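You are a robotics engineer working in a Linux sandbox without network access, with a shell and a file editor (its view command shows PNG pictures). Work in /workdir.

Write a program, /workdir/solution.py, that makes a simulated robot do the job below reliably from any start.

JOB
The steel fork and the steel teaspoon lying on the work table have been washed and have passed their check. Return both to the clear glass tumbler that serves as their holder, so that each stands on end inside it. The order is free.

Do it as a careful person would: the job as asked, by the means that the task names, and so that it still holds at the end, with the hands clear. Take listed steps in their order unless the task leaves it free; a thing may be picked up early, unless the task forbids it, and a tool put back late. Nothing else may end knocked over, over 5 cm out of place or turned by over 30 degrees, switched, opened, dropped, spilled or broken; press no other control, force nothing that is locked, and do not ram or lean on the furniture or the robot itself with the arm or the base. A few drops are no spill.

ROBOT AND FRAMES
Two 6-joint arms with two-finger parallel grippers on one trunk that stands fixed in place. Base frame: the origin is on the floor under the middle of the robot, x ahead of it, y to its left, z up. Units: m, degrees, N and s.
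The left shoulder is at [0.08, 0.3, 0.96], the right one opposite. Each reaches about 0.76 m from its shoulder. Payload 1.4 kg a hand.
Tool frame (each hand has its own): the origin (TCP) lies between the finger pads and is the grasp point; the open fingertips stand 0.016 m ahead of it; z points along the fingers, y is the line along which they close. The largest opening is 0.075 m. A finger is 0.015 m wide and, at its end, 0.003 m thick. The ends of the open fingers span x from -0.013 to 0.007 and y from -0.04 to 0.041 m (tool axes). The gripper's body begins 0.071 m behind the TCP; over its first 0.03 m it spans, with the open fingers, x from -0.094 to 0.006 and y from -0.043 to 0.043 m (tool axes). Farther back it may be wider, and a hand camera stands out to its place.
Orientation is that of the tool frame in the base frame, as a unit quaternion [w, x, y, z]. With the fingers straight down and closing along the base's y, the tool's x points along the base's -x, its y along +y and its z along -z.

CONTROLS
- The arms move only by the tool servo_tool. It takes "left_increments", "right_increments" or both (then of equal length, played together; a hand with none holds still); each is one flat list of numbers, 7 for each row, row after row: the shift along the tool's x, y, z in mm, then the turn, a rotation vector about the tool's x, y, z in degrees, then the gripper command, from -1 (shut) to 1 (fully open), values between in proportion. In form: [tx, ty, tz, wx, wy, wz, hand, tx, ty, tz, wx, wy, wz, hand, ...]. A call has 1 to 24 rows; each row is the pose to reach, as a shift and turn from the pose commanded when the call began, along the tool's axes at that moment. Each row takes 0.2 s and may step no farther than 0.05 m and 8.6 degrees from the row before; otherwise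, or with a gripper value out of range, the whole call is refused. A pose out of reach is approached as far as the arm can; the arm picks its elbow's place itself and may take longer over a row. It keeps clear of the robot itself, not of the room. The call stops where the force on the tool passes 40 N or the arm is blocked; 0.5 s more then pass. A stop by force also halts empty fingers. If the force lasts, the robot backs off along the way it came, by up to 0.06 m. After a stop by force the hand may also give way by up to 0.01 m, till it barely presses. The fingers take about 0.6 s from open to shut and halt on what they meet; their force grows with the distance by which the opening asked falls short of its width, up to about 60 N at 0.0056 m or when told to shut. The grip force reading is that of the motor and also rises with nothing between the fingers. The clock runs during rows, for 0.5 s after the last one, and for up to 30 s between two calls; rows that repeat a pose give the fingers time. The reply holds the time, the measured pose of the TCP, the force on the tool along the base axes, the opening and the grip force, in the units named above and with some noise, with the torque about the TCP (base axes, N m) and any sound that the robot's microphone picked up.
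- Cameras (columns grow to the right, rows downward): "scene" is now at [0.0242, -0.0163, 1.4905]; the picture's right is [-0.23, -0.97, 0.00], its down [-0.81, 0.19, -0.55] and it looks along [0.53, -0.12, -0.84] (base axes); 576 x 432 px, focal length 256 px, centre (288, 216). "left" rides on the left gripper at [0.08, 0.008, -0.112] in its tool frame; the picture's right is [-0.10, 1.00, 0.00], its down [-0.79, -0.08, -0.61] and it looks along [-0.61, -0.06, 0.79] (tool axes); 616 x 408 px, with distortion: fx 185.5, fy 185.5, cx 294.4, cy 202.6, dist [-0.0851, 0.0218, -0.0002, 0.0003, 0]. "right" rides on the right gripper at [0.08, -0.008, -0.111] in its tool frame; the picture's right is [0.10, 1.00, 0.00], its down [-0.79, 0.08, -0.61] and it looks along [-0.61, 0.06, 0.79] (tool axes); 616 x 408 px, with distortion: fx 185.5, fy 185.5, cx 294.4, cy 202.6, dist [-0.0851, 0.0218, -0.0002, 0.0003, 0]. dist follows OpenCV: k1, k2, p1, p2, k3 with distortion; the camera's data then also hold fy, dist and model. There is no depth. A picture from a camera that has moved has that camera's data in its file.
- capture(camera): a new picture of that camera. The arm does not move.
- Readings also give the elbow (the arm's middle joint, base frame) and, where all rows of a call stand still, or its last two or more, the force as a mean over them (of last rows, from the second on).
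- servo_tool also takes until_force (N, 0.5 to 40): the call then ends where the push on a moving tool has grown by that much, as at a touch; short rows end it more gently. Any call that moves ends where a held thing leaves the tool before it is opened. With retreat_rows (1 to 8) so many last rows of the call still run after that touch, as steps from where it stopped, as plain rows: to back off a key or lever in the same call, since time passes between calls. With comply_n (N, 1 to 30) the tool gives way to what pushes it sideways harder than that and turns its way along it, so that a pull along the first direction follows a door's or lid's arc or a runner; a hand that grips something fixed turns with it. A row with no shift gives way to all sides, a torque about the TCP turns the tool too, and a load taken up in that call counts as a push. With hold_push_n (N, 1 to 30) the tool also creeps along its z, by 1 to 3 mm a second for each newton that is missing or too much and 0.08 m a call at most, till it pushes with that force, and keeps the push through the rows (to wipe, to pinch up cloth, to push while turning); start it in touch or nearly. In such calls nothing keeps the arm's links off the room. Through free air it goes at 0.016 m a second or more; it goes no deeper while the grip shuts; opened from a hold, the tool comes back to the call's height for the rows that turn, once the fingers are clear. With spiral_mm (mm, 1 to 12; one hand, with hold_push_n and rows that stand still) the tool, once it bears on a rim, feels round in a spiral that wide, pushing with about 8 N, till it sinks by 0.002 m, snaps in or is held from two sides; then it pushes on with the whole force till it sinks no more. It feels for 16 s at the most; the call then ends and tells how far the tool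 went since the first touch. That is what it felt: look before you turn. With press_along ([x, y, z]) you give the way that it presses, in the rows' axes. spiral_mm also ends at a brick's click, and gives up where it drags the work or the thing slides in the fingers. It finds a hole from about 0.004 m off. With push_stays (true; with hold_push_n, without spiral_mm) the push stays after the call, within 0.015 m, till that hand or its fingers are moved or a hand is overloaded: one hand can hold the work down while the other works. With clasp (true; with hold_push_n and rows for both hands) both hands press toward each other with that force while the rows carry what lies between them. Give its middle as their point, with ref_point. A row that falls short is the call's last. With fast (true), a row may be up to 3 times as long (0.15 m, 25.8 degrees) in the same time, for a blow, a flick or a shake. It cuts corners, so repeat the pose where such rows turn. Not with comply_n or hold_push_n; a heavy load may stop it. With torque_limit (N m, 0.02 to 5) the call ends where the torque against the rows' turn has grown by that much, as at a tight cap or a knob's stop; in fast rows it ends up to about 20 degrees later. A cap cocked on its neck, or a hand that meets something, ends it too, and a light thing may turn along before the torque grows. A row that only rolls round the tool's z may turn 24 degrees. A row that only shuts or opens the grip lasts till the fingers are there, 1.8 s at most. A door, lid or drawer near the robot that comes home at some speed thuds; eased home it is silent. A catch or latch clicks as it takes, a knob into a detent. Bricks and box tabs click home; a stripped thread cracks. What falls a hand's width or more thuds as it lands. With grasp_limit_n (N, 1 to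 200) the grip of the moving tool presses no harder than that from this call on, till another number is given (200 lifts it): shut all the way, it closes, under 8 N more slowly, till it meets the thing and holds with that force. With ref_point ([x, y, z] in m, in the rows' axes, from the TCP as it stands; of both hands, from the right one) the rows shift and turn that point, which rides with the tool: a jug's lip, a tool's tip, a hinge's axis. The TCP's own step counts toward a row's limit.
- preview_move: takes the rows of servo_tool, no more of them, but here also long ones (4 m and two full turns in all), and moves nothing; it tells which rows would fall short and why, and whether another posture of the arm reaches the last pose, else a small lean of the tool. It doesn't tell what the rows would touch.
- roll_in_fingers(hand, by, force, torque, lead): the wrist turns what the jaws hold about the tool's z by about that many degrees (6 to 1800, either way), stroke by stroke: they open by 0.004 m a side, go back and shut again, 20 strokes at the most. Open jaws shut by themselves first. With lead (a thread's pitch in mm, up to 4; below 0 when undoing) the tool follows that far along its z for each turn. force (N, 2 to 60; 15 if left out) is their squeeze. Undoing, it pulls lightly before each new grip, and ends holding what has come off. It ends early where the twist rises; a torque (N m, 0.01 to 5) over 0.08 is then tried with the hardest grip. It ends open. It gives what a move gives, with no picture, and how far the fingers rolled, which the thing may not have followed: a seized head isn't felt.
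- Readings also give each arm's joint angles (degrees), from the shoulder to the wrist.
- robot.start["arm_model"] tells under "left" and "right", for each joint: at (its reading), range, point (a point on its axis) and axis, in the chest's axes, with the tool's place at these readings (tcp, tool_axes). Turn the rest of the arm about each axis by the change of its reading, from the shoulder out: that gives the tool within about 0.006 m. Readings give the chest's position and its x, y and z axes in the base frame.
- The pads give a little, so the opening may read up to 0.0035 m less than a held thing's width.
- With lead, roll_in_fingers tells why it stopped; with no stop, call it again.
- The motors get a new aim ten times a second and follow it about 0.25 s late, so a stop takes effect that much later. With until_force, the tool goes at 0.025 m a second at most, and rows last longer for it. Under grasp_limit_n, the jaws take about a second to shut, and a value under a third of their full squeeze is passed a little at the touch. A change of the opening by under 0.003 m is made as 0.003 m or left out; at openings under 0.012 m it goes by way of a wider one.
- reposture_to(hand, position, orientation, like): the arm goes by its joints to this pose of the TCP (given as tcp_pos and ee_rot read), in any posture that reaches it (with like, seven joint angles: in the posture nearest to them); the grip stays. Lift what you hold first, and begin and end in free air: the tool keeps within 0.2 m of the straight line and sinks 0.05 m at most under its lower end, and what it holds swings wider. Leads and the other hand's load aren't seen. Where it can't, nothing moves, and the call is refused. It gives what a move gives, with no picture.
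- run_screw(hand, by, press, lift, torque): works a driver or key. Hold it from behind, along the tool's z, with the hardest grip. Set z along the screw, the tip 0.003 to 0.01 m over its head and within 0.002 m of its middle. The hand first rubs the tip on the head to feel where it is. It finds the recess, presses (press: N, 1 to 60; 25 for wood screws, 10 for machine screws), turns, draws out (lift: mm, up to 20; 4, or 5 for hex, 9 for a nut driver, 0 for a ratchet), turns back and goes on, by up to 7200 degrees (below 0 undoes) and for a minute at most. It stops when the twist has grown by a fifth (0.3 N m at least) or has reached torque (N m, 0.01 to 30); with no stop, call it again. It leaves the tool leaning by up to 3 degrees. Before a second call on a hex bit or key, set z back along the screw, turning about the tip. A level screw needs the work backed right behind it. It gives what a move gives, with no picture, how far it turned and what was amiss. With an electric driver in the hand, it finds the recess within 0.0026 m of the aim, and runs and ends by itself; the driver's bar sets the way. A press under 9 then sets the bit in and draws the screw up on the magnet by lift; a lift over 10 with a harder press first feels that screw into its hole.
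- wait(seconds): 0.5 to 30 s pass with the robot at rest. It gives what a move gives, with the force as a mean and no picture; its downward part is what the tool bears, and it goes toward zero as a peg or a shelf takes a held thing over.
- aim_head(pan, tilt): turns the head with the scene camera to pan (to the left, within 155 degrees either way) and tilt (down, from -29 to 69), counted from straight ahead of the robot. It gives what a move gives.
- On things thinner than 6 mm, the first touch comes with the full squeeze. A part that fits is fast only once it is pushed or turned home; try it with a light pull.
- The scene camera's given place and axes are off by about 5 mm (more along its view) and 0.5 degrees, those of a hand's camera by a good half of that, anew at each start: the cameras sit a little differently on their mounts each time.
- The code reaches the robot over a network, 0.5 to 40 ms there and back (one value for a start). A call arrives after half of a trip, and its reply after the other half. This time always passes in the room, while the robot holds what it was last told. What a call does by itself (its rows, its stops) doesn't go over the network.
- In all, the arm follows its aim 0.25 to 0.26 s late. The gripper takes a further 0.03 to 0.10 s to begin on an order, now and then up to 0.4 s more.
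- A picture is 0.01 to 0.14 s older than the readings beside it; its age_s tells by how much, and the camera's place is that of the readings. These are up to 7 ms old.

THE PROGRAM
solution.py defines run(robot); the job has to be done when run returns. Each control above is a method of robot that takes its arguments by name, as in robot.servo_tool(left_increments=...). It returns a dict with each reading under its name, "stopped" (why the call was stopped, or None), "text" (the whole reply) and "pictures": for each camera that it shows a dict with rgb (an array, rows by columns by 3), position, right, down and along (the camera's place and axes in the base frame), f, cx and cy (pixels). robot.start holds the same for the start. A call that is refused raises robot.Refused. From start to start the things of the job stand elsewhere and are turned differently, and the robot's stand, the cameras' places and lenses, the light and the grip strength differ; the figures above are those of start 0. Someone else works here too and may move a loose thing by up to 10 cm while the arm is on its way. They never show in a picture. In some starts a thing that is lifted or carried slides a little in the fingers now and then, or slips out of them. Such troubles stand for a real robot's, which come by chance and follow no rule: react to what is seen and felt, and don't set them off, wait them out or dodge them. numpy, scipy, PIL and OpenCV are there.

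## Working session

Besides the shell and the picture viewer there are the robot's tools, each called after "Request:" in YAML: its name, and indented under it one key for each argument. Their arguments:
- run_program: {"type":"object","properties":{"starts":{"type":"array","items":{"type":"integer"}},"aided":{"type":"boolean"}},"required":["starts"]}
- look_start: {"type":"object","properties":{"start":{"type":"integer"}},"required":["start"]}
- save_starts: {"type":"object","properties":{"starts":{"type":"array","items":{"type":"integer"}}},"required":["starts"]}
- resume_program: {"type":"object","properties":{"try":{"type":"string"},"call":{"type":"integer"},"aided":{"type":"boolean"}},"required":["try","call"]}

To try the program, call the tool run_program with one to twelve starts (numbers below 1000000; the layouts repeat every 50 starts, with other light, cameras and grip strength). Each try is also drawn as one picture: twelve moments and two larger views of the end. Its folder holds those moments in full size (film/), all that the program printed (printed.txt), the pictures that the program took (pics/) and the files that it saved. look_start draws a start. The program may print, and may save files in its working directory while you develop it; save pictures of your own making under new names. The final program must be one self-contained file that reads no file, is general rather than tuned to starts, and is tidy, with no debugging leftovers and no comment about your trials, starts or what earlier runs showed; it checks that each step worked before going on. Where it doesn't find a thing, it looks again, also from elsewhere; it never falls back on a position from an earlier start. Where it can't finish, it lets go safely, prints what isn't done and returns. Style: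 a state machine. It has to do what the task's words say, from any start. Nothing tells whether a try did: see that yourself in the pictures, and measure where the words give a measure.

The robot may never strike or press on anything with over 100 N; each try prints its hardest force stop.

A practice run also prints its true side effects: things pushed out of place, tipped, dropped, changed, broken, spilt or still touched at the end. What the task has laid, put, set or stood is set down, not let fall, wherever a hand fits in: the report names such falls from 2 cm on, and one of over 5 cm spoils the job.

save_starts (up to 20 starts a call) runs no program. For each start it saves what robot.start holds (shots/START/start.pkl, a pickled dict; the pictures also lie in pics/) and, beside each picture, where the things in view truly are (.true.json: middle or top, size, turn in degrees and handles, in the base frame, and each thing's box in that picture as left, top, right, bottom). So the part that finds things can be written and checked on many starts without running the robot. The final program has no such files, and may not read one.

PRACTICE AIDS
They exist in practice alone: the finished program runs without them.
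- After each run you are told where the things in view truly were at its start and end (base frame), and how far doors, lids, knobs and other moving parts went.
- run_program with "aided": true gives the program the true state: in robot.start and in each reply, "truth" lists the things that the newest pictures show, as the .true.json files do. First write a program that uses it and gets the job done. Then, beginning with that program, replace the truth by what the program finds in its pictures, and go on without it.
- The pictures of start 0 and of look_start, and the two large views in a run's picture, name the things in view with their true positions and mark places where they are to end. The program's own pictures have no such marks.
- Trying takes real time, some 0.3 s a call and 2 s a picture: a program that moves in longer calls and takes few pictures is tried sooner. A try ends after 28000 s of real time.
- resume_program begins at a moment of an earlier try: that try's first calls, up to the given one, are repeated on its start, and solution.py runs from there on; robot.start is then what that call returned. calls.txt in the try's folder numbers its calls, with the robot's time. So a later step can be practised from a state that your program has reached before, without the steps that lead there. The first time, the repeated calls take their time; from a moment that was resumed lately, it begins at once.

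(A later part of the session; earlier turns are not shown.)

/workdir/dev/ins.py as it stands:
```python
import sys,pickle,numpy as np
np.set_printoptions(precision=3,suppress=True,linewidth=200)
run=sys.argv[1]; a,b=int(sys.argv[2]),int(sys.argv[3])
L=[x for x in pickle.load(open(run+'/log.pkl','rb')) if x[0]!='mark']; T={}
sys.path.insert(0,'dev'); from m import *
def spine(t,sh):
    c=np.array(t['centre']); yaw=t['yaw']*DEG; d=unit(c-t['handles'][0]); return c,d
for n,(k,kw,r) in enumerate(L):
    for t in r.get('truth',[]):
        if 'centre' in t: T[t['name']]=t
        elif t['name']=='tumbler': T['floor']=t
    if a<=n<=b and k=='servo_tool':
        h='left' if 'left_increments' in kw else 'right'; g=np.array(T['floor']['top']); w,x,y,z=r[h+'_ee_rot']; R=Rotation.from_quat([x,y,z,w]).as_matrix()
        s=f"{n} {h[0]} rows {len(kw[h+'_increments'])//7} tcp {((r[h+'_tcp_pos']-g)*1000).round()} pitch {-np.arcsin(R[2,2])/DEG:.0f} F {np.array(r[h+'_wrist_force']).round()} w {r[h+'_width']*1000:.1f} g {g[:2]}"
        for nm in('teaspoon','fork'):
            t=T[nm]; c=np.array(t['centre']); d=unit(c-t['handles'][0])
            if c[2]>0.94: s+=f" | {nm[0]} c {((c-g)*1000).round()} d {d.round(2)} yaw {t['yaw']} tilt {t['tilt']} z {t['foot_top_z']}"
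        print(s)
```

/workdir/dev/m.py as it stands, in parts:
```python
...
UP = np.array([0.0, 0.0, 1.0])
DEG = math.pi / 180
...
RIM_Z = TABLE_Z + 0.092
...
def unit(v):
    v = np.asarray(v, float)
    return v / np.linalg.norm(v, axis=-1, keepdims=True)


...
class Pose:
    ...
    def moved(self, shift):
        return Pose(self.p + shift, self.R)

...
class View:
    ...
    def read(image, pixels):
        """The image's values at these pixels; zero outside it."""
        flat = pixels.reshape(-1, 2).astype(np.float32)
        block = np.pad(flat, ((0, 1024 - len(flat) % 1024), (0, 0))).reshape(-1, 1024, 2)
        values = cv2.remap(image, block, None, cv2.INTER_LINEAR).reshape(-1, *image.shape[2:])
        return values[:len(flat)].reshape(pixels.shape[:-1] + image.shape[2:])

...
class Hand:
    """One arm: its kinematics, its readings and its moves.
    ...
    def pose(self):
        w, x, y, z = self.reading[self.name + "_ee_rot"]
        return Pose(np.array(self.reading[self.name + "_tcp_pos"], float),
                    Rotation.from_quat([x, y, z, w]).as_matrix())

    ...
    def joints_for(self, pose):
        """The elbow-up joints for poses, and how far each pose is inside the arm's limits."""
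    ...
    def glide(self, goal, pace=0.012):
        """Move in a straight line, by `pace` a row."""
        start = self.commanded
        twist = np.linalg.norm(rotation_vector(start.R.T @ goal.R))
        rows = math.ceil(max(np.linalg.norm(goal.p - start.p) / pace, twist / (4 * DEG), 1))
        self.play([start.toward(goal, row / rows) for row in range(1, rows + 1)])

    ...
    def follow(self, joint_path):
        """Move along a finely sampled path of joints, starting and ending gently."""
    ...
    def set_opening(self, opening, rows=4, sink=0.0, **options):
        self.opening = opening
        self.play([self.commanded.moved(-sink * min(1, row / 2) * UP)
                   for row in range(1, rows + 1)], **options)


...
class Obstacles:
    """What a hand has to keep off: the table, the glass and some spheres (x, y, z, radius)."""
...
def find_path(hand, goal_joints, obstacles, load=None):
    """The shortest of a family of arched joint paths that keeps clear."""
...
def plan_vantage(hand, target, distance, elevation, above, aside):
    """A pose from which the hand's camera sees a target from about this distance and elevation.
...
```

Request:
run_program:
  starts: [58,86,78,55,53,70]
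  aided: true

```text
start 58: the program ran to its end; ended at 133 s after 88 calls; force stops 0; side effects: none; picture: runs/015_start58/film.png
truly, at the start (base frame, m): fork middle [0.496, 0.142, 0.911], turned 66.0 degrees; tumbler top [0.771, -0.013, 0.912], turned 14.0 degrees; teaspoon middle [0.532, -0.141, 0.907], turned -55.0 degrees; cutlery drawer middle [0.556, 0.077, 0.768], slid to 0.0 (shut 0.0, open 0.34); utensil drawer middle [0.556, -0.5, 0.768], slid to 0.0 (shut 0.0, open 0.34)
truly, at the end (base frame, m): fork middle [0.796, -0.031, 0.99], turned 147.0 degrees; tumbler top [0.771, -0.013, 0.912], turned 14.0 degrees; teaspoon middle [0.798, -0.024, 0.976], turned -155.0 degrees
truly, parts that move: cutlery drawer slides from 0 (shut) to 340 (open) mm: 0 at the start, 0 to 0 on the way, 0 at the end; utensil drawer slides from 0 (shut) to 340 (open) mm: 0 at the start, 0 to 0 on the way, 0 at the end; wooden jar lid turns from 0 (shut) to 125 (open) degrees: -0 at the start, -0 to -0 on the way, -0 at the end; wire clamp bow slides from 0 (shut) to 9 (open) mm: 1.5 at the start, 1.5 to 1.5 on the way, 1.5 at the end; wire clamp loop turns from 0 (shut) to 235 (open) degrees: -0.3 at the start, -0.3 to -0.3 on the way, -0.3 at the end; wire clamp lever turns from 0 (shut) to 155 (open) degrees: -0 at the start, -0 to -0 on the way, -0 at the end
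Setback in step 'pinch': the teaspoon has rolled in the fingers
The teaspoon stands in the glass.
The fork stands in the glass.

start 86: the program ran to its end; ended at 138 s after 99 calls; force stops 0; side effects: none; picture: runs/015_start86/film.png
truly, at the start (base frame, m): fork middle [0.535, 0.141, 0.911], turned 45.0 degrees; tumbler top [0.783, -0.016, 0.912], turned -98.0 degrees; teaspoon middle [0.588, -0.132, 0.907], turned -31.0 degrees; utensil drawer middle [0.606, -0.5, 0.768], slid to 0.0 (shut 0.0, open 0.34); cutlery drawer middle [0.606, 0.077, 0.768], slid to 0.0 (shut 0.0, open 0.34)
truly, at the end (base frame, m): fork middle [0.807, -0.035, 0.99], turned 142.0 degrees; tumbler top [0.783, -0.016, 0.912], turned -97.0 degrees; teaspoon middle [0.81, -0.027, 0.976], turned -156.0 degrees
truly, parts that move: utensil drawer slides from 0 (shut) to 340 (open) mm: 0 at the start, 0 to 0 on the way, 0 at the end; cutlery drawer slides from 0 (shut) to 340 (open) mm: 0 at the start, 0 to 0 on the way, 0 at the end; wire clamp lever turns from 0 (shut) to 155 (open) degrees: -0 at the start, -0 to -0 on the way, -0 at the end; wooden jar lid turns from 0 (shut) to 125 (open) degrees: -0 at the start, -0 to -0 on the way, -0 at the end; wire clamp bow slides from 0 (shut) to 9 (open) mm: 1.5 at the start, 1.5 to 1.5 on the way, 1.5 at the end; wire clamp loop turns from 0 (shut) to 235 (open) degrees: -0.3 at the start, -0.3 to -0.3 on the way, -0.3 at the end
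The teaspoon stands in the glass.
The fork stands in the glass.

start 78: the program ran to its end; ended at 118 s after 84 calls; force stops 0; side effects: none; picture: runs/015_start78/film.png
truly, at the start (base frame, m): fork middle [0.489, -0.1, 0.911], turned -86.0 degrees; tumbler top [0.818, -0.214, 0.912], turned 22.0 degrees; teaspoon middle [0.449, -0.286, 0.907], turned -177.0 degrees; cutlery drawer middle [0.606, -0.073, 0.768], slid to 0.0 (shut 0.0, open 0.34)
truly, at the end (base frame, m): fork middle [0.835, -0.204, 0.992], turned -158.0 degrees; tumbler top [0.809, -0.214, 0.912], turned 18.0 degrees; teaspoon middle [0.834, -0.201, 0.975], turned 161.0 degrees
truly, parts that move: cutlery drawer slides from 0 (shut) to 340 (open) mm: 0 at the start, 0 to 0 on the way, 0 at the end; utensil drawer slides from 0 (shut) to 340 (open) mm: 0 at the start, 0 to 0 on the way, 0 at the end; wire clamp lever turns from 0 (shut) to 155 (open) degrees: -0 at the start, -0 to -0 on the way, -0 at the end; wire clamp bow slides from 0 (shut) to 9 (open) mm: 1.5 at the start, 1.5 to 1.5 on the way, 1.5 at the end; wire clamp loop turns from 0 (shut) to 235 (open) degrees: -0.3 at the start, -0.3 to -0.3 on the way, -0.3 at the end; wooden jar lid turns from 0 (shut) to 125 (open) degrees: -0 at the start, -0 to -0 on the way, -0 at the end
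Setback in step 'pinch': the teaspoon is not in the fingers
The teaspoon stands in the glass.
The fork stands in the glass.

start 55: the program ran to its end; ended at 196 s after 128 calls; force stops 0; side effects: none; picture: runs/015_start55/film.png
truly, at the start (base frame, m): fork middle [0.444, 0.033, 0.911], turned -49.0 degrees; tumbler top [0.589, -0.059, 0.912], turned -88.0 degrees; teaspoon middle [0.471, -0.188, 0.907], turned -170.0 degrees; utensil drawer middle [0.506, -0.55, 0.768], slid to 0.0 (shut 0.0, open 0.34); cutlery drawer middle [0.506, 0.027, 0.768], slid to 0.0 (shut 0.0, open 0.34)
truly, at the end (base frame, m): fork middle [0.616, -0.075, 0.99], turned 150.0 degrees; teaspoon middle [0.618, -0.057, 0.976], turned -124.0 degrees; utensil drawer middle [0.506, -0.55, 0.768], slid to 0.0 (shut 0.0, open 0.34)
truly, parts that move: utensil drawer slides from 0 (shut) to 340 (open) mm: 0 at the start, 0 to 0 on the way, 0 at the end; cutlery drawer slides from 0 (shut) to 340 (open) mm: 0 at the start, 0 to 0 on the way, 0 at the end; wire clamp lever turns from 0 (shut) to 155 (open) degrees: -0 at the start, -0 to -0 on the way, -0 at the end; wire clamp bow slides from 0 (shut) to 9 (open) mm: 1.5 at the start, 1.5 to 1.5 on the way, 1.5 at the end; wooden jar lid turns from 0 (shut) to 125 (open) degrees: -0 at the start, -0 to -0 on the way, -0 at the end; wire clamp loop turns from 0 (shut) to 235 (open) degrees: -0.3 at the start, -0.3 to -0.3 on the way, -0.3 at the end
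Setback in step 'insert': the fork met something on its way down
Setback in step 'approach': the fork is not where it was seen
The teaspoon stands in the glass.
The fork stands in the glass.

start 53: the program ran to its end; ended at 153 s after 106 calls; force stops 0; side effects: none; picture: runs/015_start53/film.png
truly, at the start (base frame, m): fork middle [0.376, 0.123, 0.911], turned -70.0 degrees; tumbler top [0.675, -0.137, 0.912], turned -29.0 degrees; teaspoon middle [0.544, -0.052, 0.907], turned 111.0 degrees; utensil drawer middle [0.506, -0.55, 0.768], slid to 0.0 (shut 0.0, open 0.34); cutlery drawer middle [0.506, 0.027, 0.768], slid to 0.0 (shut 0.0, open 0.34)
truly, at the end (base frame, m): fork middle [0.706, -0.136, 0.99], turned -177.0 degrees; tumbler top [0.675, -0.137, 0.912], turned -29.0 degrees; teaspoon middle [0.704, -0.132, 0.975], turned -121.0 degrees; utensil drawer middle [0.506, -0.55, 0.768], slid to 0.0 (shut 0.0, open 0.34)
truly, parts that move: utensil drawer slides from 0 (shut) to 340 (open) mm: 0 at the start, 0 to 0 on the way, 0 at the end; cutlery drawer slides from 0 (shut) to 340 (open) mm: 0 at the start, 0 to 0 on the way, 0 at the end; wire clamp lever turns from 0 (shut) to 155 (open) degrees: -0 at the start, -0 to -0 on the way, -0 at the end; wire clamp bow slides from 0 (shut) to 9 (open) mm: 1.5 at the start, 1.5 to 1.5 on the way, 1.5 at the end; wooden jar lid turns from 0 (shut) to 125 (open) degrees: -0 at the start, -0 to -0 on the way, -0 at the end
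The teaspoon stands in the glass.
The fork stands in the glass.

start 70: the program ran to its end; ended at 161 s after 107 calls; force stops 0; side effects: none; picture: runs/015_start70/film.png
truly, at the start (base frame, m): fork middle [0.611, 0.333, 0.911], turned -76.0 degrees; tumbler top [0.662, -0.044, 0.912], turned 98.0 degrees; teaspoon middle [0.466, -0.061, 0.907], turned 0.0 degrees; utensil drawer middle [0.606, -0.45, 0.768], slid to 0.0 (shut 0.0, open 0.34); cutlery drawer middle [0.606, 0.127, 0.768], slid to 0.0 (shut 0.0, open 0.34); tumbler middle [0.662, -0.044, 0.946], turned 98.0 degrees
truly, at the end (base frame, m): fork middle [0.688, -0.06, 0.99], turned 148.0 degrees; tumbler top [0.662, -0.044, 0.912], turned 98.0 degrees; teaspoon middle [0.688, -0.055, 0.975], turned -151.0 degrees
truly, parts that move: utensil drawer slides from 0 (shut) to 340 (open) mm: 0 at the start, 0 to 0 on the way, 0 at the end; cutlery drawer slides from 0 (shut) to 340 (open) mm: 0 at the start, 0 to 0 on the way, 0 at the end; wire clamp lever turns from 0 (shut) to 155 (open) degrees: -0 at the start, -0 to -0 on the way, -0 at the end; wire clamp bow slides from 0 (shut) to 9 (open) mm: 1.5 at the start, 1.5 to 1.5 on the way, 1.5 at the end; wooden jar lid turns from 0 (shut) to 125 (open) degrees: -0 at the start, -0 to -0 on the way, -0 at the end; wire clamp loop turns from 0 (shut) to 235 (open) degrees: -0.3 at the start, -0.3 to -0.3 on the way, -0.3 at the end
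Setback in step 'approach': the teaspoon is not where it was seen
The teaspoon stands in the glass.
The fork stands in the glass.
```

```bash
cd /workdir; for r in runs/015*; do echo "== $r"; grep -E "sight_rim|^insert|^release|true-model|END|SETBACK|!!|grasp|^sight" $r/trace.txt | cut -c1-190; done
```

```text
== runs/015_start53
      grasp right z [ 0.   -0.34 -0.94] side 1 lay (array([ 0.43, -0.12,  0.9 ]), 105) 1.0s
      grasp right z [-0.01  0.   -1.  ] side 1 lay None 0.0s
sight call 37 t 52 gap 6.5  
      sight_rim 0.92 give [ 2.8 -2.2 -0.8] glass [ 11 -13]
insert call 39 t 56 gap 6.5 true-model(ahead,left,up) [-3 -2  4] z [1.035, 1.159] tilt 55 lag 3 cost 0.4
    look scene call 42 true-model(ahead,left,up) [-3  2  5] z [1.026, 1.165] tilt 75 lag 2
release call 48 t 66 gap 6.5 true-model(ahead,left,up) [-3  0  5] z [0.918, 1.057] tilt 74 lag 7 
      grasp left z [ 0.17  0.   -0.98] side -1 lay (array([0.37, 0.03, 0.9 ]), -90) 1.0s
      grasp right z [-0.34  0.   -0.94] side 1 lay None 0.0s
sight call 88 t 127 gap 7.8  
      sight_rim 0.85 give [ 2.3 -2.1 -0.4] glass [ 10 -13]
insert call 90 t 131 gap 7.8 true-model(ahead,left,up) [-2 -1  3] z [1.025, 1.156] tilt 36 lag -11 cost 1.4
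    look scene call 94 true-model(ahead,left,up) [-4 -1  6] z [1.024, 1.219] tilt 75 lag 1
release call 100 t 142 gap 7.8 true-model(ahead,left,up) [-4 -2  7] z [0.914, 1.109] tilt 76 lag 7 
END 106 152.7 [('fork', array([31,  1, -2]), [0.902, 1.079], 58), ('teaspoon', array([ 29,   5, -17]), [0.906, 1.045], 72)]
== runs/015_start55
      grasp right z [-0.12  0.   -0.99] side 1 lay None 0.0s
sight call 14 t 22 gap 6.6  
      sight_rim 0.88 give [ 1.4  2.7 -2.6] glass [-18  -6]
insert call 16 t 24 gap 6.6 true-model(ahead,left,up) [-4  4  2] z [1.019, 1.13] tilt 45 lag -7 cost 0.2
    look scene call 19 true-model(ahead,left,up) [-9  7  6] z [1.022, 1.163] tilt 77 lag -3
release call 25 t 34 gap 6.6 true-model(ahead,left,up) [-10   6   6] z [0.913, 1.054] tilt 77 lag 2 
      grasp right z [-0.12  0.14 -0.98] side 1 lay None 0.0s
sight call 42 t 63 gap 8.0  
      sight_rim 0.85 give [ 0.8  2.6 -3. ] glass [-15  -5]
insert call 44 t 67 gap 8.0 true-model(ahead,left,up) [-8  3 -8] z [0.986, 1.138] tilt 44 lag -13 cost 1.3
    look scene call 47 true-model(ahead,left,up) [-6  4 -6] z [1.011, 1.208] tilt 79 lag -4
  SETBACK Setback('the fork met something on its way down')
      grasp right z [-0.12  0.14 -0.98] side 1 lay None 0.0s
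  SETBACK Setback('the fork is not where it was seen')
      grasp left z [ 0.17  0.   -0.98] side -1 lay (array([0.43, 0.12, 0.9 ]), -90) 0.9s
      grasp left z [-0.01  0.   -1.  ] side 1 lay None 0.0s
sight call 109 t 168 gap 8.4  
      sight_rim 0.93 give [ 1.7 -1.7  0.6] glass [ 1 -8]
insert call 112 t 175 gap 8.4 true-model(ahead,left,up) [-2 -8 -5] z [1.001, 1.175] tilt 56 lag -3 cost 1.4
    look scene call 116 true-model(ahead,left,up) [ -2 -12  -4] z [1.015, 1.21] tilt 77 lag -2
release call 122 t 185 gap 8.4 true-model(ahead,left,up) [ -4 -10  -4] z [0.908, 1.104] tilt 77 lag 3 
END 128 196.2 [('fork', array([ 27, -16,  -2]), [0.902, 1.079], 58), ('teaspoon', array([ 29,   2, -16]), [0.906, 1.046], 76)]
== runs/015_start58
      grasp right z [-0.12  0.14 -0.98] side 1 lay None 0.0s
  SETBACK Setback('the teaspoon has rolled in the fingers')
      grasp right z [-0.12  0.14 -0.98] side 1 lay None 0.0s
sight call 41 t 62 gap 6.3  
      sight_rim 0.72 give [ 0.  -1.9  2.4] glass [12 -1]
insert call 43 t 66 gap 6.3 true-model(ahead,left,up) [-1 -1  3] z [1.03, 1.161] tilt 64 lag -6 cost 7.0
    look scene call 46 true-model(ahead,left,up) [-8  2 25] z [1.047, 1.188] tilt 101 lag -10
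release call 52 t 76 gap 6.3 true-model(ahead,left,up) [-6  1  2] z [0.922, 1.063] tilt 81 lag -21 
      grasp left z [-0.23 -0.14 -0.96] side 1 lay None 0.0s
sight call 68 t 104 gap 8.0  
      sight_rim 0.80 give [ 0.1  3.7 -1. ] glass [-9 -1]
insert call 70 t 108 gap 8.0 true-model(ahead,left,up) [ 2  0 -4] z [0.987, 1.157] tilt 53 lag -3 cost 2.8
    look scene call 75 true-model(ahead,left,up) [-2 -1  2] z [0.998, 1.194] tilt 93 lag -25
release call 81 t 120 gap 8.0 true-model(ahead,left,up) [ 0  4 -3] z [0.911, 1.107] tilt 87 lag 10 
END 88 133.1 [('fork', array([ 25, -18,  -2]), [0.902, 1.078], 58), ('teaspoon', array([ 27, -11, -16]), [0.906, 1.045], 72)]
== runs/015_start70
      grasp right z [ 0.17  0.   -0.98] side -1 lay (array([ 0.46, -0.12,  0.9 ]), 90) 0.8s
  SETBACK Setback('the teaspoon is not where it was seen')
      grasp right z [ 0.17  0.   -0.98] side -1 lay (array([ 0.46, -0.15,  0.9 ]), 90) 0.8s
      grasp right z [ 0.1   0.   -0.99] side 1 lay None 0.0s
sight call 44 t 70 gap 6.6  
      sight_rim 0.77 give [-1.3  3.4 -2.6] glass [-21   9]
insert call 46 t 75 gap 6.6 true-model(ahead,left,up) [-3  5  1] z [1.007, 1.137] tilt 62 lag 2 cost 0.3
    look scene call 49 true-model(ahead,left,up) [-5  9  0] z [1.02, 1.16] tilt 75 lag 1
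release call 55 t 84 gap 6.6 true-model(ahead,left,up) [-4  8  2] z [0.918, 1.057] tilt 74 lag 1 
      grasp left z [ 0.    0.34 -0.94] side 1 lay (array([0.46, 0.33, 0.9 ]), -75) 0.7s
      grasp left z [-0.01  0.   -1.  ] side 1 lay None 0.0s
sight call 89 t 134 gap 8.4  
      sight_rim 0.83 give [-0.2  3.4  2.2] glass [-6  5]
insert call 92 t 140 gap 8.4 true-model(ahead,left,up) [ 1  1 -5] z [0.979, 1.157] tilt 59 lag -2 cost 1.3
    look scene call 95 true-model(ahead,left,up) [ 0 -1 -3] z [1.016, 1.213] tilt 83 lag 1
release call 101 t 150 gap 8.4 true-model(ahead,left,up) [ 0  1 -2] z [0.908, 1.104] tilt 78 lag 11 
END 107 161.4 [('fork', array([ 26, -16,  -2]), [0.902, 1.079], 58), ('teaspoon', array([ 26, -11, -17]), [0.905, 1.045], 76)]
== runs/015_start78
      grasp right z [-0.12  0.   -0.99] side 1 lay None 0.0s
  SETBACK Setback('the teaspoon is not in the fingers')
      grasp right z [-0.12  0.   -0.99] side 1 lay None 0.0s
sight call 35 t 47 gap 6.2  
      sight_rim 0.71 give [ 0.6 -3.2 -1.4] glass [5 0]
insert call 37 t 50 gap 6.0 true-model(ahead,left,up) [-7  1  2] z [1.044, 1.177] tilt 64 lag 3 cost 3.7
    look scene call 41 true-model(ahead,left,up) [-10   5   2] z [1.024, 1.164] tilt 90 lag 5
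release call 47 t 61 gap 1.8 true-model(ahead,left,up) [3 2 1] z [0.921, 1.062] tilt 95 lag 14 
      grasp right z [-0.23  0.14 -0.96] side 1 lay None 0.0s
sight call 67 t 92 gap 7.5  
      sight_rim 0.66 give [ 0.2 -3.3 -1.6] glass [ 7 -1]
insert call 69 t 96 gap 7.5 true-model(ahead,left,up) [-4  2  3] z [1.011, 1.188] tilt 57 lag -1 cost 2.1
    look scene call 72 true-model(ahead,left,up) [-7  1 23] z [1.046, 1.242] tilt 90 lag -10
release call 78 t 106 gap 7.5 true-model(ahead,left,up) [-5 -2  3] z [0.916, 1.113] tilt 81 lag 4 
END 84 117.6 [('fork', array([26, 10,  0]), [0.902, 1.082], 60), ('teaspoon', array([ 25,  13, -17]), [0.906, 1.044], 69)]
== runs/015_start86
      grasp right z [ 0.5   0.15 -0.85] side -1 lay (array([ 0.49, -0.15,  0.9 ]), -45) 0.9s
      grasp right z [-0.01  0.14 -0.99] side 1 lay None 0.0s
sight call 47 t 63 gap 6.3  
      sight_rim 0.54 give [-0.8  7.7  1. ] glass [-21   4]
      sight_rim 0.47 give [0.3 6.9 0.2] glass [-21  -4]
      sight_rim 0.45 give [-1.7  7.5  1.2] glass [-10   6]
insert call 56 t 72 gap 6.3 true-model(ahead,left,up) [ 2  6 -4] z [0.993, 1.127] tilt 65 lag -5 cost 2.3
    look scene call 60 true-model(ahead,left,up) [-9  4 -1] z [1.021, 1.161] tilt 100 lag 3
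release call 66 t 82 gap 6.3 true-model(ahead,left,up) [-2 -1  2] z [0.914, 1.055] tilt 86 lag 5 
      grasp left z [-0.12 -0.14 -0.98] side 1 lay None 0.0s
sight call 82 t 111 gap 8.3  
      sight_rim 0.67 give [-0.8  2.8 -2.2] glass [-10   6]
insert call 84 t 116 gap 8.3 true-model(ahead,left,up) [-7  6 -3] z [0.985, 1.165] tilt 59 lag -5 cost 3.8
    look scene call 87 true-model(ahead,left,up) [-7  4 -4] z [1.016, 1.212] tilt 98 lag 1
release call 93 t 126 gap 8.3 true-model(ahead,left,up) [-7  5 -4] z [0.912, 1.108] tilt 90 lag 13 
END 99 137.8 [('fork', array([ 24, -19,  -2]), [0.902, 1.079], 58), ('teaspoon', array([ 27, -11, -16]), [0.906, 1.046], 72)]
```

```bash
cd /workdir && python - <<'E'
s=open('dev/ins.py').read()
s=s.replace("""        s=f"{n} {h[0]} rows""","""        inc=np.array(kw[h+'_increments'][-7:]); 
        s=f"{n} {h[0]} d {(R@inc[:3]).round()} q {np.array(r[h+'_joint angles'])[[1,3,4]]} rows""").replace(" d {d.round(2)} yaw {t['yaw']}","")
open('dev/ins.py','w').write(s)
E
python dev/ins.py runs/015_start55 45 58; echo; python dev/ins.py runs/015_start58 42 54;  python dev/ins.py runs/015_start58 69 83; echo;  python dev/ins.py runs/015_start78 36 49;  python dev/ins.py runs/015_start78 68 80; grep -n -A16 "met something" runs/015_start55/trace.txt | cut -c1-160
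```

```text
45 r d [ 35. -58.  54.] q [ 14.4  92.5 -14.1] rows 9 tcp [-11.   9. 235.] pitch 3 F [-8. -3. -4.] w 8.0 g [ 0.589 -0.059] | t c [10.  8. 55.] tilt 54 z [0.907, 1.028] | f c [ -2.   8. 193.] tilt 79 z [1.007, 1.204]
46 r d [4. 2. 4.] q [ 15.2  90.5 -13.2] rows 1 tcp [ -7.  11. 240.] pitch 2 F [-3. -2. -2.] w 8.0 g [ 0.589 -0.059] | t c [10.  8. 55.] tilt 54 z [0.907, 1.028] | f c [  2.  10. 198.] tilt 79 z [1.011, 1.208]
48 r d [ -0.  -1. -21.] q [ 15.7  93.5 -16.7] rows 3 tcp [ -6.  12. 224.] pitch 2 F [3. 3. 3.] w 8.0 g [ 0.589 -0.059] | t c [10.  8. 55.] tilt 54 z [0.907, 1.028] | f c [  3.  11. 182.] tilt 80 z [0.996, 1.192]
49 r d [ -1.  -1. -36.] q [ 16.9 100.1 -24.4] rows 5 tcp [ -6.  12. 188.] pitch 2 F [-1.  0.  2.] w 8.0 g [ 0.589 -0.059] | t c [10.  8. 55.] tilt 54 z [0.907, 1.028] | f c [  2.  10. 147.] tilt 79 z [0.96, 1.157]
50 r d [  3.  -1. -24.] q [ 18.4 103.5 -29.4] rows 3 tcp [ -5.  10. 166.] pitch 2 F [0. 1. 2.] w 8.0 g [ 0.589 -0.059] | t c [10.  8. 55.] tilt 54 z [0.907, 1.028] | f c [  3.   9. 124.] tilt 80 z [0.938, 1.135]
51 r d [  6.   1. -24.] q [ 20.3 105.3 -35.7] rows 4 tcp [  0.  11. 159.] pitch -0 F [-3.  0.  3.] w 8.0 g [ 0.589 -0.059] | t c [23. 12. 63.] tilt 66 z [0.907, 1.042] | f c [ 10.  11. 118.] tilt 82 z [0.932, 1.129]
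52 r d [  4.   1. -28.] q [ 22.6 107.3 -44.5] rows 4 tcp [  4.  13. 155.] pitch -5 F [-2.  0.  4.] w 8.0 g [ 0.589 -0.059] | t c [24. 12. 63.] tilt 66 z [0.907, 1.042] | f c [ 13.  12. 118.] tilt 79 z [0.932, 1.129]
53 r d [-3. -1. 28.] q [ 21.6 105.8 -39. ] rows 3 tcp [  3.  13. 155.] pitch -2 F [-0.  1. -1.] w 8.0 g [ 0.589 -0.059] | t c [19.  9. 59.] tilt 60 z [0.906, 1.036] | f c [ 10.  11. 116.] tilt 76 z [0.93, 1.126]
54 r d [-5. -1. 24.] q [ 19.9 104.4 -32. ] rows 3 tcp [ -2.  11. 154.] pitch 2 F [-4. -2. -4.] w 8.0 g [ 0.589 -0.059] | t c [11.  5. 55.] tilt 54 z [0.906, 1.029] | f c [  4.   8. 113.] tilt 74 z [0.928, 1.122]
55 r d [-2.  1. 24.] q [ 18.2 101.5 -25.7] rows 3 tcp [ -4.  11. 169.] pitch 4 F [-2. -1. -4.] w 8.0 g [ 0.589 -0.059] | t c [10.  4. 69.] tilt 55 z [0.919, 1.043] | f c [  2.   7. 127.] tilt 74 z [0.942, 1.136]
56 r d [ 2.  2. 36.] q [ 17.3  94.1 -17.1] rows 4 tcp [ -2.  13. 204.] pitch 4 F [ 3.  1. -3.] w 8.0 g [ 0.589 -0.059] | t c [ 14.   6. 102.] tilt 47 z [0.957, 1.071] | f c [  5.   8. 162.] tilt 74 z [0.977, 1.172]
57 r d [ 1.  1. 21.] q [ 16.9  90.  -12.5] rows 3 tcp [ -3.  14. 225.] pitch 4 F [-2. -2. -4.] w 8.0 g [ 0.589 -0.059] | t c [ 14.   8. 122.] tilt 46 z [0.979, 1.09] | f c [  4.   9. 183.] tilt 74 z [0.998, 1.193]
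58 r d [  -7. -281.   54.] q [50.9 37.7 82. ] rows 23 tcp [-174.  112.   39.] pitch 79 F [-6. -7. -3.] w 8.0 g [ 0.589 -0.059] | t c [ 8.  9. 55.] tilt 55 z [0.905, 1.03] | f c [-149.   87.   30.] tilt 5 z [0.924, 0.959]

42 r d [  32. -186.  173.] q [48.8 30.4 32.1] rows 17 tcp [-142.   39.  199.] pitch 21 F [-4. -2. -3.] w 6.3 g [ 0.771 -0.013] | t c [-153.   43.  184.] tilt 64 z [1.03, 1.161]
44 r d [120. -78.  37.] q [ 69.7  26.3 -18.1] rows 8 tcp [ -2.  -8. 182.] pitch -12 F [0. 1. 1.] w 6.3 g [ 0.771 -0.013] | t c [ -9.  -1. 207.] tilt 101 z [1.048, 1.189]
45 r d [-1. -3. 10.] q [ 69.8  24.4 -17.2] rows 1 tcp [ -2. -12. 192.] pitch -13 F [5. 2. 1.] w 6.3 g [ 0.771 -0.013] | t c [-11.  -5. 205.] tilt 101 z [1.047, 1.188]
47 r d [ -1.   0. -21.] q [ 65.2  36.1 -25.6] rows 3 tcp [ -7. -14. 187.] pitch -14 F [7. 3. 1.] w 6.3 g [ 0.771 -0.013] | t c [-14.  -6. 147.] tilt 96 z [0.989, 1.13]
48 r d [  4.   3. -47.] q [ 68.6  39.8 -32.1] rows 6 tcp [ -2. -12. 138.] pitch -14 F [-3. -0.  2.] w 6.3 g [ 0.771 -0.013] | t c [ -7.  -4. 131.] tilt 99 z [0.972, 1.113]
49 r d [ -3.  -1. -14.] q [ 68.7  39.6 -24.9] rows 2 tcp [ -1. -12. 108.] pitch -7 F [-3. -1. -1.] w 6.3 g [ 0.771 -0.013] | t c [-8. -4. 99.] tilt 92 z [0.94, 1.082]
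50 r d [-2. -1. -2.] q [ 69.6  33.1 -12.6] rows 2 tcp [ -3. -12. 100.] pitch 0 F [ 3.  2. -3.] w 6.3 g [ 0.771 -0.013] | t c [-11.  -5.  88.] tilt 85 z [0.929, 1.071]
51 r d [-1. -0. -2.] q [71.8 25.9 -3.9] rows 1 tcp [ -4. -12.  97.] pitch 4 F [12.  5. -1.] w 6.3 g [ 0.771 -0.013] | t c [-12.  -5. 105.] tilt 84 z [0.946, 1.088]
52 r d [1. 0. 0.] q [72.  26.1 -3.9] rows 1 tcp [ -4. -12.  94.] pitch 4 F [12.  4. -0.] w 6.3 g [ 0.771 -0.013] | t c [-15.  -7.  80.] tilt 81 z [0.922, 1.063]
53 r d [0. 0. 0.] q [72.6 24.9 -3.6] rows 4 tcp [ -3. -12.  95.] pitch 4 F [11.  5. -1.] w 24.4 g [ 0.771 -0.013] | t c [13.  2. 55.] tilt 56 z [0.904, 1.03]
54 r d [-15.  -6.  15.] q [ 60.8  42.8 -11.6] rows 3 tcp [-20. -18. 125.] pitch 2 F [-1. -1. -2.] w 24.4 g [ 0.771 -0.013] | t c [13.  2. 55.] tilt 56 z [0.904, 1.03]
69 l d [ 86. 203. 137.] q [48.5 30.5 32.5] rows 16 tcp [-148.  -13.  202.] pitch 21 F [-11.   6.  -6.] w 8.0 g [ 0.771 -0.013] | t c [13.  2. 55.] tilt 56 z [0.904, 1.03] | f c [-153.    0.  160.] tilt 53 z [0.987, 1.157]
71 l d [62. 84. 78.] q [ 64.6  31.2 -26.3] rows 10 tcp [-27.   7. 239.] pitch -21 F [-2.  1. -2.] w 8.0 g [ 0.771 -0.013] | t c [13.  2. 55.] tilt 56 z [0.904, 1.03] | f c [ -9.   2. 179.] tilt 92 z [0.993, 1.189]
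72 l d [-0.  3. 11.] q [ 64.5  25.7 -23.1] rows 1 tcp [-31.  14. 273.] pitch -23 F [-12.   5.  -1.] w 8.0 g [ 0.771 -0.013] | t c [13.  2. 55.] tilt 56 z [0.904, 1.03] | f c [-13.   8. 213.] tilt 94 z [1.026, 1.223]
73 l d [  4.  -4. -23.] q [ 68.4  24.6 -24.4] rows 2 tcp [-22.   9. 240.] pitch -21 F [ 8. -4.  0.] w 8.0 g [ 0.771 -0.013] | t c [13.  2. 55.] tilt 56 z [0.904, 1.03] | f c [ -8.   6. 196.] tilt 95 z [1.01, 1.206]
74 l d [-4.  1. 11.] q [ 67.5  27.5 -24. ] rows 1 tcp [-20.   9. 224.] pitch -19 F [14. -6. -1.] w 8.0 g [ 0.771 -0.013] | t c [13.  2. 55.] tilt 56 z [0.904, 1.03] | f c [ -6.   5. 184.] tilt 93 z [0.998, 1.194]
76 l d [-7.  2.  5.] q [ 62.1  36.1 -28.1] rows 2 tcp [-29.  12. 237.] pitch -20 F [16. -7. -0.] w 8.0 g [ 0.771 -0.013] | t c [13.  2. 55.] tilt 56 z [0.904, 1.03] | f c [-11.   7. 188.] tilt 93 z [1.002, 1.198]
77 l d [  1.  -1. -39.] q [ 62.1  45.2 -37.1] rows 5 tcp [-29.  10. 196.] pitch -20 F [ 9. -4.  0.] w 8.0 g [ 0.771 -0.013] | t c [13.  2. 55.] tilt 56 z [0.904, 1.03] | f c [-10.   7. 149.] tilt 93 z [0.963, 1.159]
78 l d [  7.  -3. -22.] q [ 62.4  42.4 -33.3] rows 3 tcp [-27.  11. 200.] pitch -18 F [-11.   5.  -2.] w 8.0 g [ 0.771 -0.013] | t c [13.  2. 55.] tilt 56 z [0.904, 1.03] | f c [ -9.   7. 154.] tilt 92 z [0.969, 1.164]
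79 l d [ 10.  -6. -49.] q [ 70.8  33.4 -28.4] rows 7 tcp [-11.   3. 150.] pitch -14 F [-13.   6.   0.] w 8.0 g [ 0.771 -0.013] | t c [22. -7. 60.] tilt 68 z [0.904, 1.04] | f c [  3.   3. 103.] tilt 88 z [0.917, 1.113]
80 l d [ 0. -1. -9.] q [ 71.1  33.3 -28. ] rows 2 tcp [-11.   2. 144.] pitch -14 F [13. -6.  1.] w 8.0 g [ 0.771 -0.013] | t c [22. -7. 60.] tilt 70 z [0.904, 1.04] | f c [ 3.  3. 97.] tilt 87 z [0.911, 1.107]
81 l d [ 0. -0. -4.] q [ 71.   33.6 -28.2] rows 1 tcp [-11.   2. 144.] pitch -13 F [-1.  1.  1.] w 8.0 g [ 0.771 -0.013] | t c [22. -7. 60.] tilt 70 z [0.904, 1.04] | f c [ 3.  3. 97.] tilt 87 z [0.911, 1.107]
82 l d [0. 0. 0.] q [ 71.   34.  -27.5] rows 4 tcp [-11.   2. 137.] pitch -12 F [-3.  2. -1.] w 23.9 g [ 0.771 -0.013] | t c [ 27. -11.  64.] tilt 72 z [0.906, 1.045] | f c [ 25. -18.  78.] tilt 58 z [0.902, 1.078]
83 l d [-14.   6.  15.] q [ 64.2  45.7 -31. ] rows 3 tcp [-23.   7. 140.] pitch -11 F [ 2. -1. -0.] w 23.9 g [ 0.771 -0.013] | t c [ 27. -11.  64.] tilt 72 z [0.906, 1.045] | f c [ 25. -18.  78.] tilt 58 z [0.902, 1.078]

36 r d [-84. 127. 279.] q [48.4 29.6 32.4] rows 13 tcp [-124.   77.  208.] pitch 20 F [-4. -2. -1.] w 6.0 g [ 0.818 -0.214] | t c [-129.   75.  198.] tilt 64 z [1.044, 1.177]
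38 r d [ 94. -94.  24.] q [ 63.9  31.7 -13.2] rows 7 tcp [-13.   8. 188.] pitch -8 F [-6. -1. -0.] w 6.0 g [ 0.818 -0.214] | t c [-15.   8. 187.] tilt 91 z [1.029, 1.169]
39 r d [ 2. -4. -0.] q [ 64.8  29.5 -12.4] rows 1 tcp [-12.   2. 192.] pitch -8 F [-8. -1. -0.] w 6.0 g [ 0.818 -0.214] | t c [-15.   3. 187.] tilt 91 z [1.029, 1.169]
40 r d [ 1.  1. -5.] q [ 65.3  29.6 -12.8] rows 1 tcp [-10.   2. 187.] pitch -8 F [-6. -0. -0.] w 6.0 g [ 0.818 -0.214] | t c [-13.   3. 182.] tilt 90 z [1.024, 1.164]
42 r d [ -1.   1. -21.] q [ 63.8  36.8 -18.9] rows 3 tcp [-10.   3. 169.] pitch -8 F [-14.  -2.  -1.] w 6.0 g [ 0.818 -0.214] | t c [-12.   3. 164.] tilt 91 z [1.006, 1.146]
43 r d [ -1.   1. -34.] q [ 64.1  44.2 -26.4] rows 5 tcp [-10.   4. 135.] pitch -8 F [-2.  1.  1.] w 1.8 g [ 0.818 -0.214] | t c [-10.   5. 129.] tilt 96 z [0.969, 1.112]
44 r d [ -2.  -1. -18.] q [ 64.6  42.7 -20.6] rows 3 tcp [-10.   4. 115.] pitch -3 F [ 6. -1.  0.] w 1.8 g [ 0.817 -0.214] | t c [-10.   5. 108.] tilt 96 z [0.948, 1.091]
45 r d [ -2.  -0. -19.] q [ 66.1  38.6 -12.8] rows 3 tcp [-5.  3. 99.] pitch 2 F [-11.  -1.  -0.] w 1.8 g [ 0.812 -0.214] | t c [-6.  3. 91.] tilt 95 z [0.932, 1.074]
46 r d [ -1.   1. -12.] q [67.7 35.  -8.3] rows 2 tcp [-1.  2. 91.] pitch 4 F [8. 2. 1.] w 1.8 g [ 0.809 -0.214] | t c [-3.  3. 81.] tilt 95 z [0.922, 1.064]
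47 r d [-1.  2. -4.] q [67.5 36.  -9.1] rows 1 tcp [-2.  4. 88.] pitch 4 F [3. 1. 2.] w 1.8 g [ 0.809 -0.214] | t c [-3.  3. 80.] tilt 95 z [0.921, 1.062]
48 r d [0. 0. 0.] q [67.5 36.  -9.1] rows 4 tcp [-2.  4. 88.] pitch 4 F [ 1. -0.  1.] w 23.9 g [ 0.809 -0.214] | t c [14.  6. 56.] tilt 55 z [0.906, 1.03]
49 r d [-16.  -2.  15.] q [ 61.5  47.9 -13. ] rows 3 tcp [-18.   3.  79.] pitch 6 F [10.  1. -1.] w 23.9 g [ 0.809 -0.214] | t c [14.  6. 56.] tilt 55 z [0.906, 1.03]
68 r d [ -66. -266.   30.] q [47.6 33.  29.7] rows 17 tcp [-113.   79.  201.] pitch 20 F [-7. -1. -3.] w 7.5 g [ 0.809 -0.214] | t c [14.  6. 56.] tilt 55 z [0.906, 1.03] | f c [-125.   77.  188.] tilt 57 z [1.011, 1.188]
70 r d [ 69. -93.  58.] q [ 64.   28.6 -12.6] rows 8 tcp [ -6.   7. 211.] pitch -10 F [-6. -2. -2.] w 7.5 g [ 0.809 -0.214] | t c [14.  6. 56.] tilt 55 z [0.906, 1.03] | f c [-13.   6. 230.] tilt 90 z [1.044, 1.24]
71 r d [-0. -4. 11.] q [65.7 22.9 -9.3] rows 2 tcp [ -6.   2. 224.] pitch -11 F [10.  1.  0.] w 7.5 g [ 0.809 -0.214] | t c [14.  6. 56.] tilt 55 z [0.906, 1.03] | f c [-13.   0. 232.] tilt 90 z [1.046, 1.242]
73 r d [ -1.   0. -22.] q [ 61.1  37.2 -18.5] rows 3 tcp [ -8.   2. 198.] pitch -10 F [-2.  1. -3.] w 7.5 g [ 0.809 -0.214] | t c [13.  6. 56.] tilt 55 z [0.906, 1.03] | f c [-14.   0. 176.] tilt 86 z [0.989, 1.186]
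74 r d [  1.   1. -28.] q [ 60.3  41.9 -24.2] rows 4 tcp [ -8.   1. 192.] pitch -12 F [-1.  0.  2.] w 7.5 g [ 0.809 -0.214] | t c [13.  6. 56.] tilt 55 z [0.906, 1.03] | f c [-13.   0. 181.] tilt 89 z [0.995, 1.191]
75 r d [  3.   2. -45.] q [ 64.1  43.2 -25.7] rows 6 tcp [ -1.   3. 139.] pitch -8 F [-1.  0.  2.] w 7.5 g [ 0.809 -0.214] | t c [13.  6. 56.] tilt 55 z [0.906, 1.03] | f c [ -6.   1. 128.] tilt 85 z [0.941, 1.138]
76 r d [  2.   2. -15.] q [ 65.8  40.8 -22. ] rows 2 tcp [  2.   4. 122.] pitch -5 F [-2. -0. -0.] w 7.5 g [ 0.809 -0.214] | t c [13.  6. 56.] tilt 55 z [0.906, 1.03] | f c [ -5.   1. 109.] tilt 82 z [0.923, 1.12]
77 r d [  2.   2. -10.] q [ 67.6  37.6 -18.8] rows 2 tcp [  4.   5. 114.] pitch -4 F [-14.  -2.  -0.] w 7.5 g [ 0.809 -0.214] | t c [15.  8. 57.] tilt 57 z [0.905, 1.032] | f c [ -3.   1. 102.] tilt 81 z [0.916, 1.113]
78 r d [-0.  1. -2.] q [ 67.4  37.8 -18.9] rows 1 tcp [  4.   6. 115.] pitch -4 F [-3. -0.  0.] w 7.5 g [ 0.809 -0.214] | t c [15.  8. 57.] tilt 57 z [0.905, 1.032] | f c [ -3.   1. 102.] tilt 81 z [0.916, 1.113]
79 r d [0. 0. 0.] q [ 67.5  37.7 -18.9] rows 4 tcp [  4.   6. 114.] pitch -4 F [-5. -1.  1.] w 23.4 g [ 0.809 -0.214] | t c [25. 13. 63.] tilt 69 z [0.906, 1.044] | f c [26. 10. 80.] tilt 60 z [0.902, 1.082]
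80 r d [-16.  -2.  15.] q [ 61.2  49.2 -23.8] rows 3 tcp [-10.   5. 116.] pitch -3 F [11.  1. -0.] w 23.4 g [ 0.809 -0.214] | t c [25. 13. 63.] tilt 69 z [0.906, 1.044] | f c [26. 10. 80.] tilt 60 z [0.902, 1.082]
46:  SETBACK Setback('the fork met something on its way down')
47-recover call 52 t 77 gap 8.0  
48-survey call 63 t 94   
49-    look scene call 67 
50-      find_rim 0.82 [-3 -6]
51-      find_standing teaspoon 0.58 at [ 0.596 -0.055  0.968] hd -138 err [-1 -5  1] yaw -139.0 tilt 55 z [0.905, 1.03]
52-      find_lying teaspoon 0.55 at [0.423 0.042 0.907] hd -54 err [-174   92  -60] yaw -139.0 tilt 55 z [0.905, 1.03]
53-      find_lying fork 0.72 at [0.44  0.024 0.911] hd -51 err [-2 -6  0] yaw -50.0 tilt 0 z [0.9, 0.922]
54-      find_lying teaspoon 0.32 at [ 0.631 -0.108  0.907] hd 167 err [ 34 -58 -60] yaw -139.0 tilt 55 z [0.905, 1.03]
55-plan call 67 t 102   
56-      grasp right z [-0.12  0.14 -0.98] side 1 lay None 0.0s
57-approach call 67 t 102   
58-    look right call 70 
59-      find_near fork 0.09 at [0.451 0.086 0.913] hd -32 err [ -3 -26   2] yaw -48.0 tilt 0 z [0.9, 0.922]
60-  SETBACK Setback('the fork is not where it was seen')
61-recover call 70 t 111   
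62-survey call 70 t 111   
```

```bash
cd /workdir && cat > solution.py <<'E'
import numpy as np
def run(robot):
    def show(r):
        t=[x for x in r.get('truth',[]) if x['name']=='teaspoon']
        print(r['time'],r['right_tcp_pos'],r['right_joint angles'],r['right_wrist_force'],t and t[0]['centre'])
    show(robot.start)
    for i in range(8): show(robot.wait(seconds=0.5+0.07*i))
    for i in range(4): show(robot.servo_tool(right_increments=[0,0,0,0,0,0,-1]))
    print('back 5')
    show(robot.servo_tool(right_increments=[0,0,-5,0,0,0,-1]))
    for i in range(5): show(robot.wait(seconds=0.5+0.07*i))
    print('back 5')
    show(robot.servo_tool(right_increments=[0,0,-5,0,0,0,-1]))
    for i in range(5): show(robot.wait(seconds=0.5+0.07*i))
E
```

```text
(no output)
```

Request:
resume_program:
  try: "runs/015_start58"
  call: 45
  aided: true

```text
start 58: the program ran to its end; ended at 95 s after 24 calls; force stops 0; side effects: teaspoon is still touched; picture: runs/016_start58/film.png
truly, at the start (base frame, m): fork middle [0.496, 0.142, 0.911], turned 66.0 degrees; tumbler top [0.771, -0.013, 0.912], turned 14.0 degrees; teaspoon middle [0.532, -0.141, 0.907], turned -55.0 degrees; cutlery drawer middle [0.556, 0.077, 0.768], slid to 0.0 (shut 0.0, open 0.34); utensil drawer middle [0.556, -0.5, 0.768], slid to 0.0 (shut 0.0, open 0.34)
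truly, at the end (base frame, m): fork middle [0.496, 0.142, 0.911], turned 66.0 degrees; tumbler top [0.771, -0.013, 0.912], turned 14.0 degrees; teaspoon middle [0.754, -0.022, 1.089], turned 43.0 degrees; tumbler middle [0.771, -0.013, 0.946], turned 14.0 degrees; red checked tea towel middle [0.84, 0.256, 0.901], its own corners [[0.602, 0.324, 0.901], [0.604, 0.319, 0.903], [1.061, 0.34, 0.903], [1.063, 0.342, 0.901]], 54% lying open; wooden jar lid middle [0.8, -0.4, 1.021], turned to -0.0 degrees (shut 0.0, open 125.0); cutlery drawer middle [0.556, 0.077, 0.768], slid to 0.0 (shut 0.0, open 0.34); clip-top mustard jar middle [0.8, -0.399, 0.957], turned -76.0 degrees; burlap cloth middle [0.814, -0.421, 0.901], its own corners [[0.617, -0.314, 0.901], [0.767, -0.641, 0.901], [1.012, -0.528, 0.901], [0.865, -0.2, 0.901]], 100% lying open
truly, parts that move: cutlery drawer slides from 0 (shut) to 340 (open) mm: 0 at the start, 0 to 0 on the way, 0 at the end; utensil drawer slides from 0 (shut) to 340 (open) mm: 0 at the start, 0 to 0 on the way, 0 at the end; wooden jar lid turns from 0 (shut) to 125 (open) degrees: -0 at the start, -0 to -0 on the way, -0 at the end
8, 1.089]
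72.4 [0.7699, -0.0251, 1.0991] [21.0, 69.9, 0.0, 24.9, -17.1, 89.5, 0.0] [8.3, 3.9, 0.0] [0.76, -0.018, 1.089]
73.6 [0.7699, -0.0252, 1.0991] [21.0, 69.9, 0.0, 24.9, -17.1, 89.5, 0.0] [9.0, 3.5, 0.7] [0.76, -0.018, 1.089]
74.9 [0.7699, -0.0252, 1.0991] [21.0, 69.9, 0.0, 24.9, -17.2, 89.5, 0.0] [8.4, 4.6, 0.3] [0.76, -0.018, 1.089]
76.3 [0.7699, -0.0253, 1.0991] [21.0, 69.8, 0.0, 24.9, -17.2, 89.5, 0.0] [8.3, 3.7, 0.3] [0.76, -0.018, 1.089]
77.8 [0.77, -0.0254, 1.0991] [21.0, 69.8, 0.0, 24.9, -17.2, 89.5, 0.0] [8.2, 2.8, 0.4] [0.76, -0.018, 1.089]
79.3 [0.77, -0.0254, 1.0991] [21.0, 69.8, 0.0, 25.0, -17.2, 89.5, 0.0] [8.8, 3.2, 0.4] [0.76, -0.018, 1.089]
80.0 [0.77, -0.0255, 1.0991] [21.0, 69.8, 0.0, 25.0, -17.2, 89.5, 0.0] [8.8, 3.4, 0.2] [0.76, -0.018, 1.089]
80.7 [0.77, -0.0255, 1.0991] [21.0, 69.8, 0.0, 25.0, -17.2, 89.5, 0.0] [7.8, 3.9, 0.5] [0.76, -0.018, 1.089]
81.4 [0.77, -0.0255, 1.0991] [21.0, 69.8, 0.0, 25.0, -17.2, 89.5, 0.0] [7.8, 2.6, -0.1] [0.76, -0.018, 1.089]
82.1 [0.7698, -0.0258, 1.099] [21.0, 69.8, 0.0, 25.0, -17.2, 89.5, 0.0] [6.8, 2.9, -0.7] [0.76, -0.018, 1.089]
back 5
82.8 [0.7628, -0.0289, 1.1117] [21.0, 64.5, 0.0, 34.3, -22.9, 89.4, 0.0] [-4.0, -0.4, -1.2] [0.753, -0.022, 1.08]
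83.9 [0.7609, -0.0298, 1.1161] [21.0, 63.4, 0.0, 35.4, -23.0, 89.4, 0.0] [-12.3, -5.1, -1.9] [0.754, -0.021, 1.109]
85.0 [0.7609, -0.0298, 1.1163] [21.0, 63.4, 0.0, 35.3, -23.0, 89.4, 0.0] [-12.5, -5.1, -2.8] [0.754, -0.021, 1.109]
86.1 [0.7609, -0.0299, 1.1164] [20.9, 63.4, 0.0, 35.3, -23.0, 89.4, 0.0] [-13.1, -4.1, -1.6] [0.754, -0.022, 1.109]
87.3 [0.761, -0.03, 1.1165] [20.9, 63.5, 0.0, 35.3, -23.0, 89.4, 0.0] [-12.6, -4.4, -2.0] [0.754, -0.022, 1.109]
88.6 [0.761, -0.0301, 1.1166] [20.9, 63.5, 0.0, 35.3, -23.0, 89.4, 0.0] [-13.2, -4.5, -2.3] [0.754, -0.022, 1.109]
back 5
89.3 [0.7593, -0.0307, 1.0985] [20.9, 62.0, 0.0, 40.8, -25.5, 89.4, 0.0] [1.6, -0.1, -1.3] [0.753, -0.022, 1.088]
90.3 [0.7593, -0.0311, 1.097] [20.9, 62.0, 0.0, 40.9, -25.4, 89.4, 0.0] [0.5, 0.5, -1.9] [0.753, -0.022, 1.088]
91.4 [0.7593, -0.0311, 1.0969] [20.9, 62.0, 0.0, 40.9, -25.4, 89.4, 0.0] [-6.4, -1.0, -2.6] [0.754, -0.022, 1.089]
92.5 [0.7593, -0.0311, 1.0971] [20.9, 62.0, 0.0, 40.9, -25.4, 89.4, 0.0] [-5.5, -1.9, -2.9] [0.754, -0.022, 1.089]
93.7 [0.7594, -0.0312, 1.0974] [20.9, 62.0, 0.0, 40.9, -25.4, 89.4, 0.0] [-5.6, -1.7, -2.4] [0.754, -0.022, 1.089]
95.0 [0.7596, -0.031, 1.0976] [20.9, 62.0, 0.0, 40.8, -25.4, 89.4, 0.0] [-5.1, -1.3, -3.4] [0.754, -0.022, 1.089]
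```

```bash
cd /workdir && cat dev/m.py > solution.py && cat >> solution.py <<'E'
def run(robot):
    L=Hand(robot,'left'); R=Hand(robot,'right'); R.opening=0; g=np.array([0.589,-0.059,RIM_Z])
    def show(r): print([(t['name'],t['centre'],t['yaw'],t['tilt'],t['foot_top_z']) for t in r.get('truth',[]) if t['name'] in('fork','teaspoon')])
    show(robot.start)
    v=plan_vantage(L,g-0.05*UP,0.2,28*DEG,10*DEG,-25*DEG)
    L.follow(find_path(L,L.joints_for(v)[0],Obstacles(g,[])))
    show(robot.capture(camera='left')); robot.capture(camera='right')
    R.commanded=R.pose.moved(-0.015*UP); R.glide(R.pose)
    R.set_opening(0.024); show(R.reading); robot.capture(camera='left'); robot.capture(camera='right')
    back = -unit(R.pose.R[:, 2] * [1, 1, 0]); R.glide(R.commanded.moved(0.015 * UP + 0.016 * back)); R.glide(R.commanded.moved(0.04 * UP + 0.1 * back))
    show(robot.capture(camera='left'))
E
```

```text
(no output)
```

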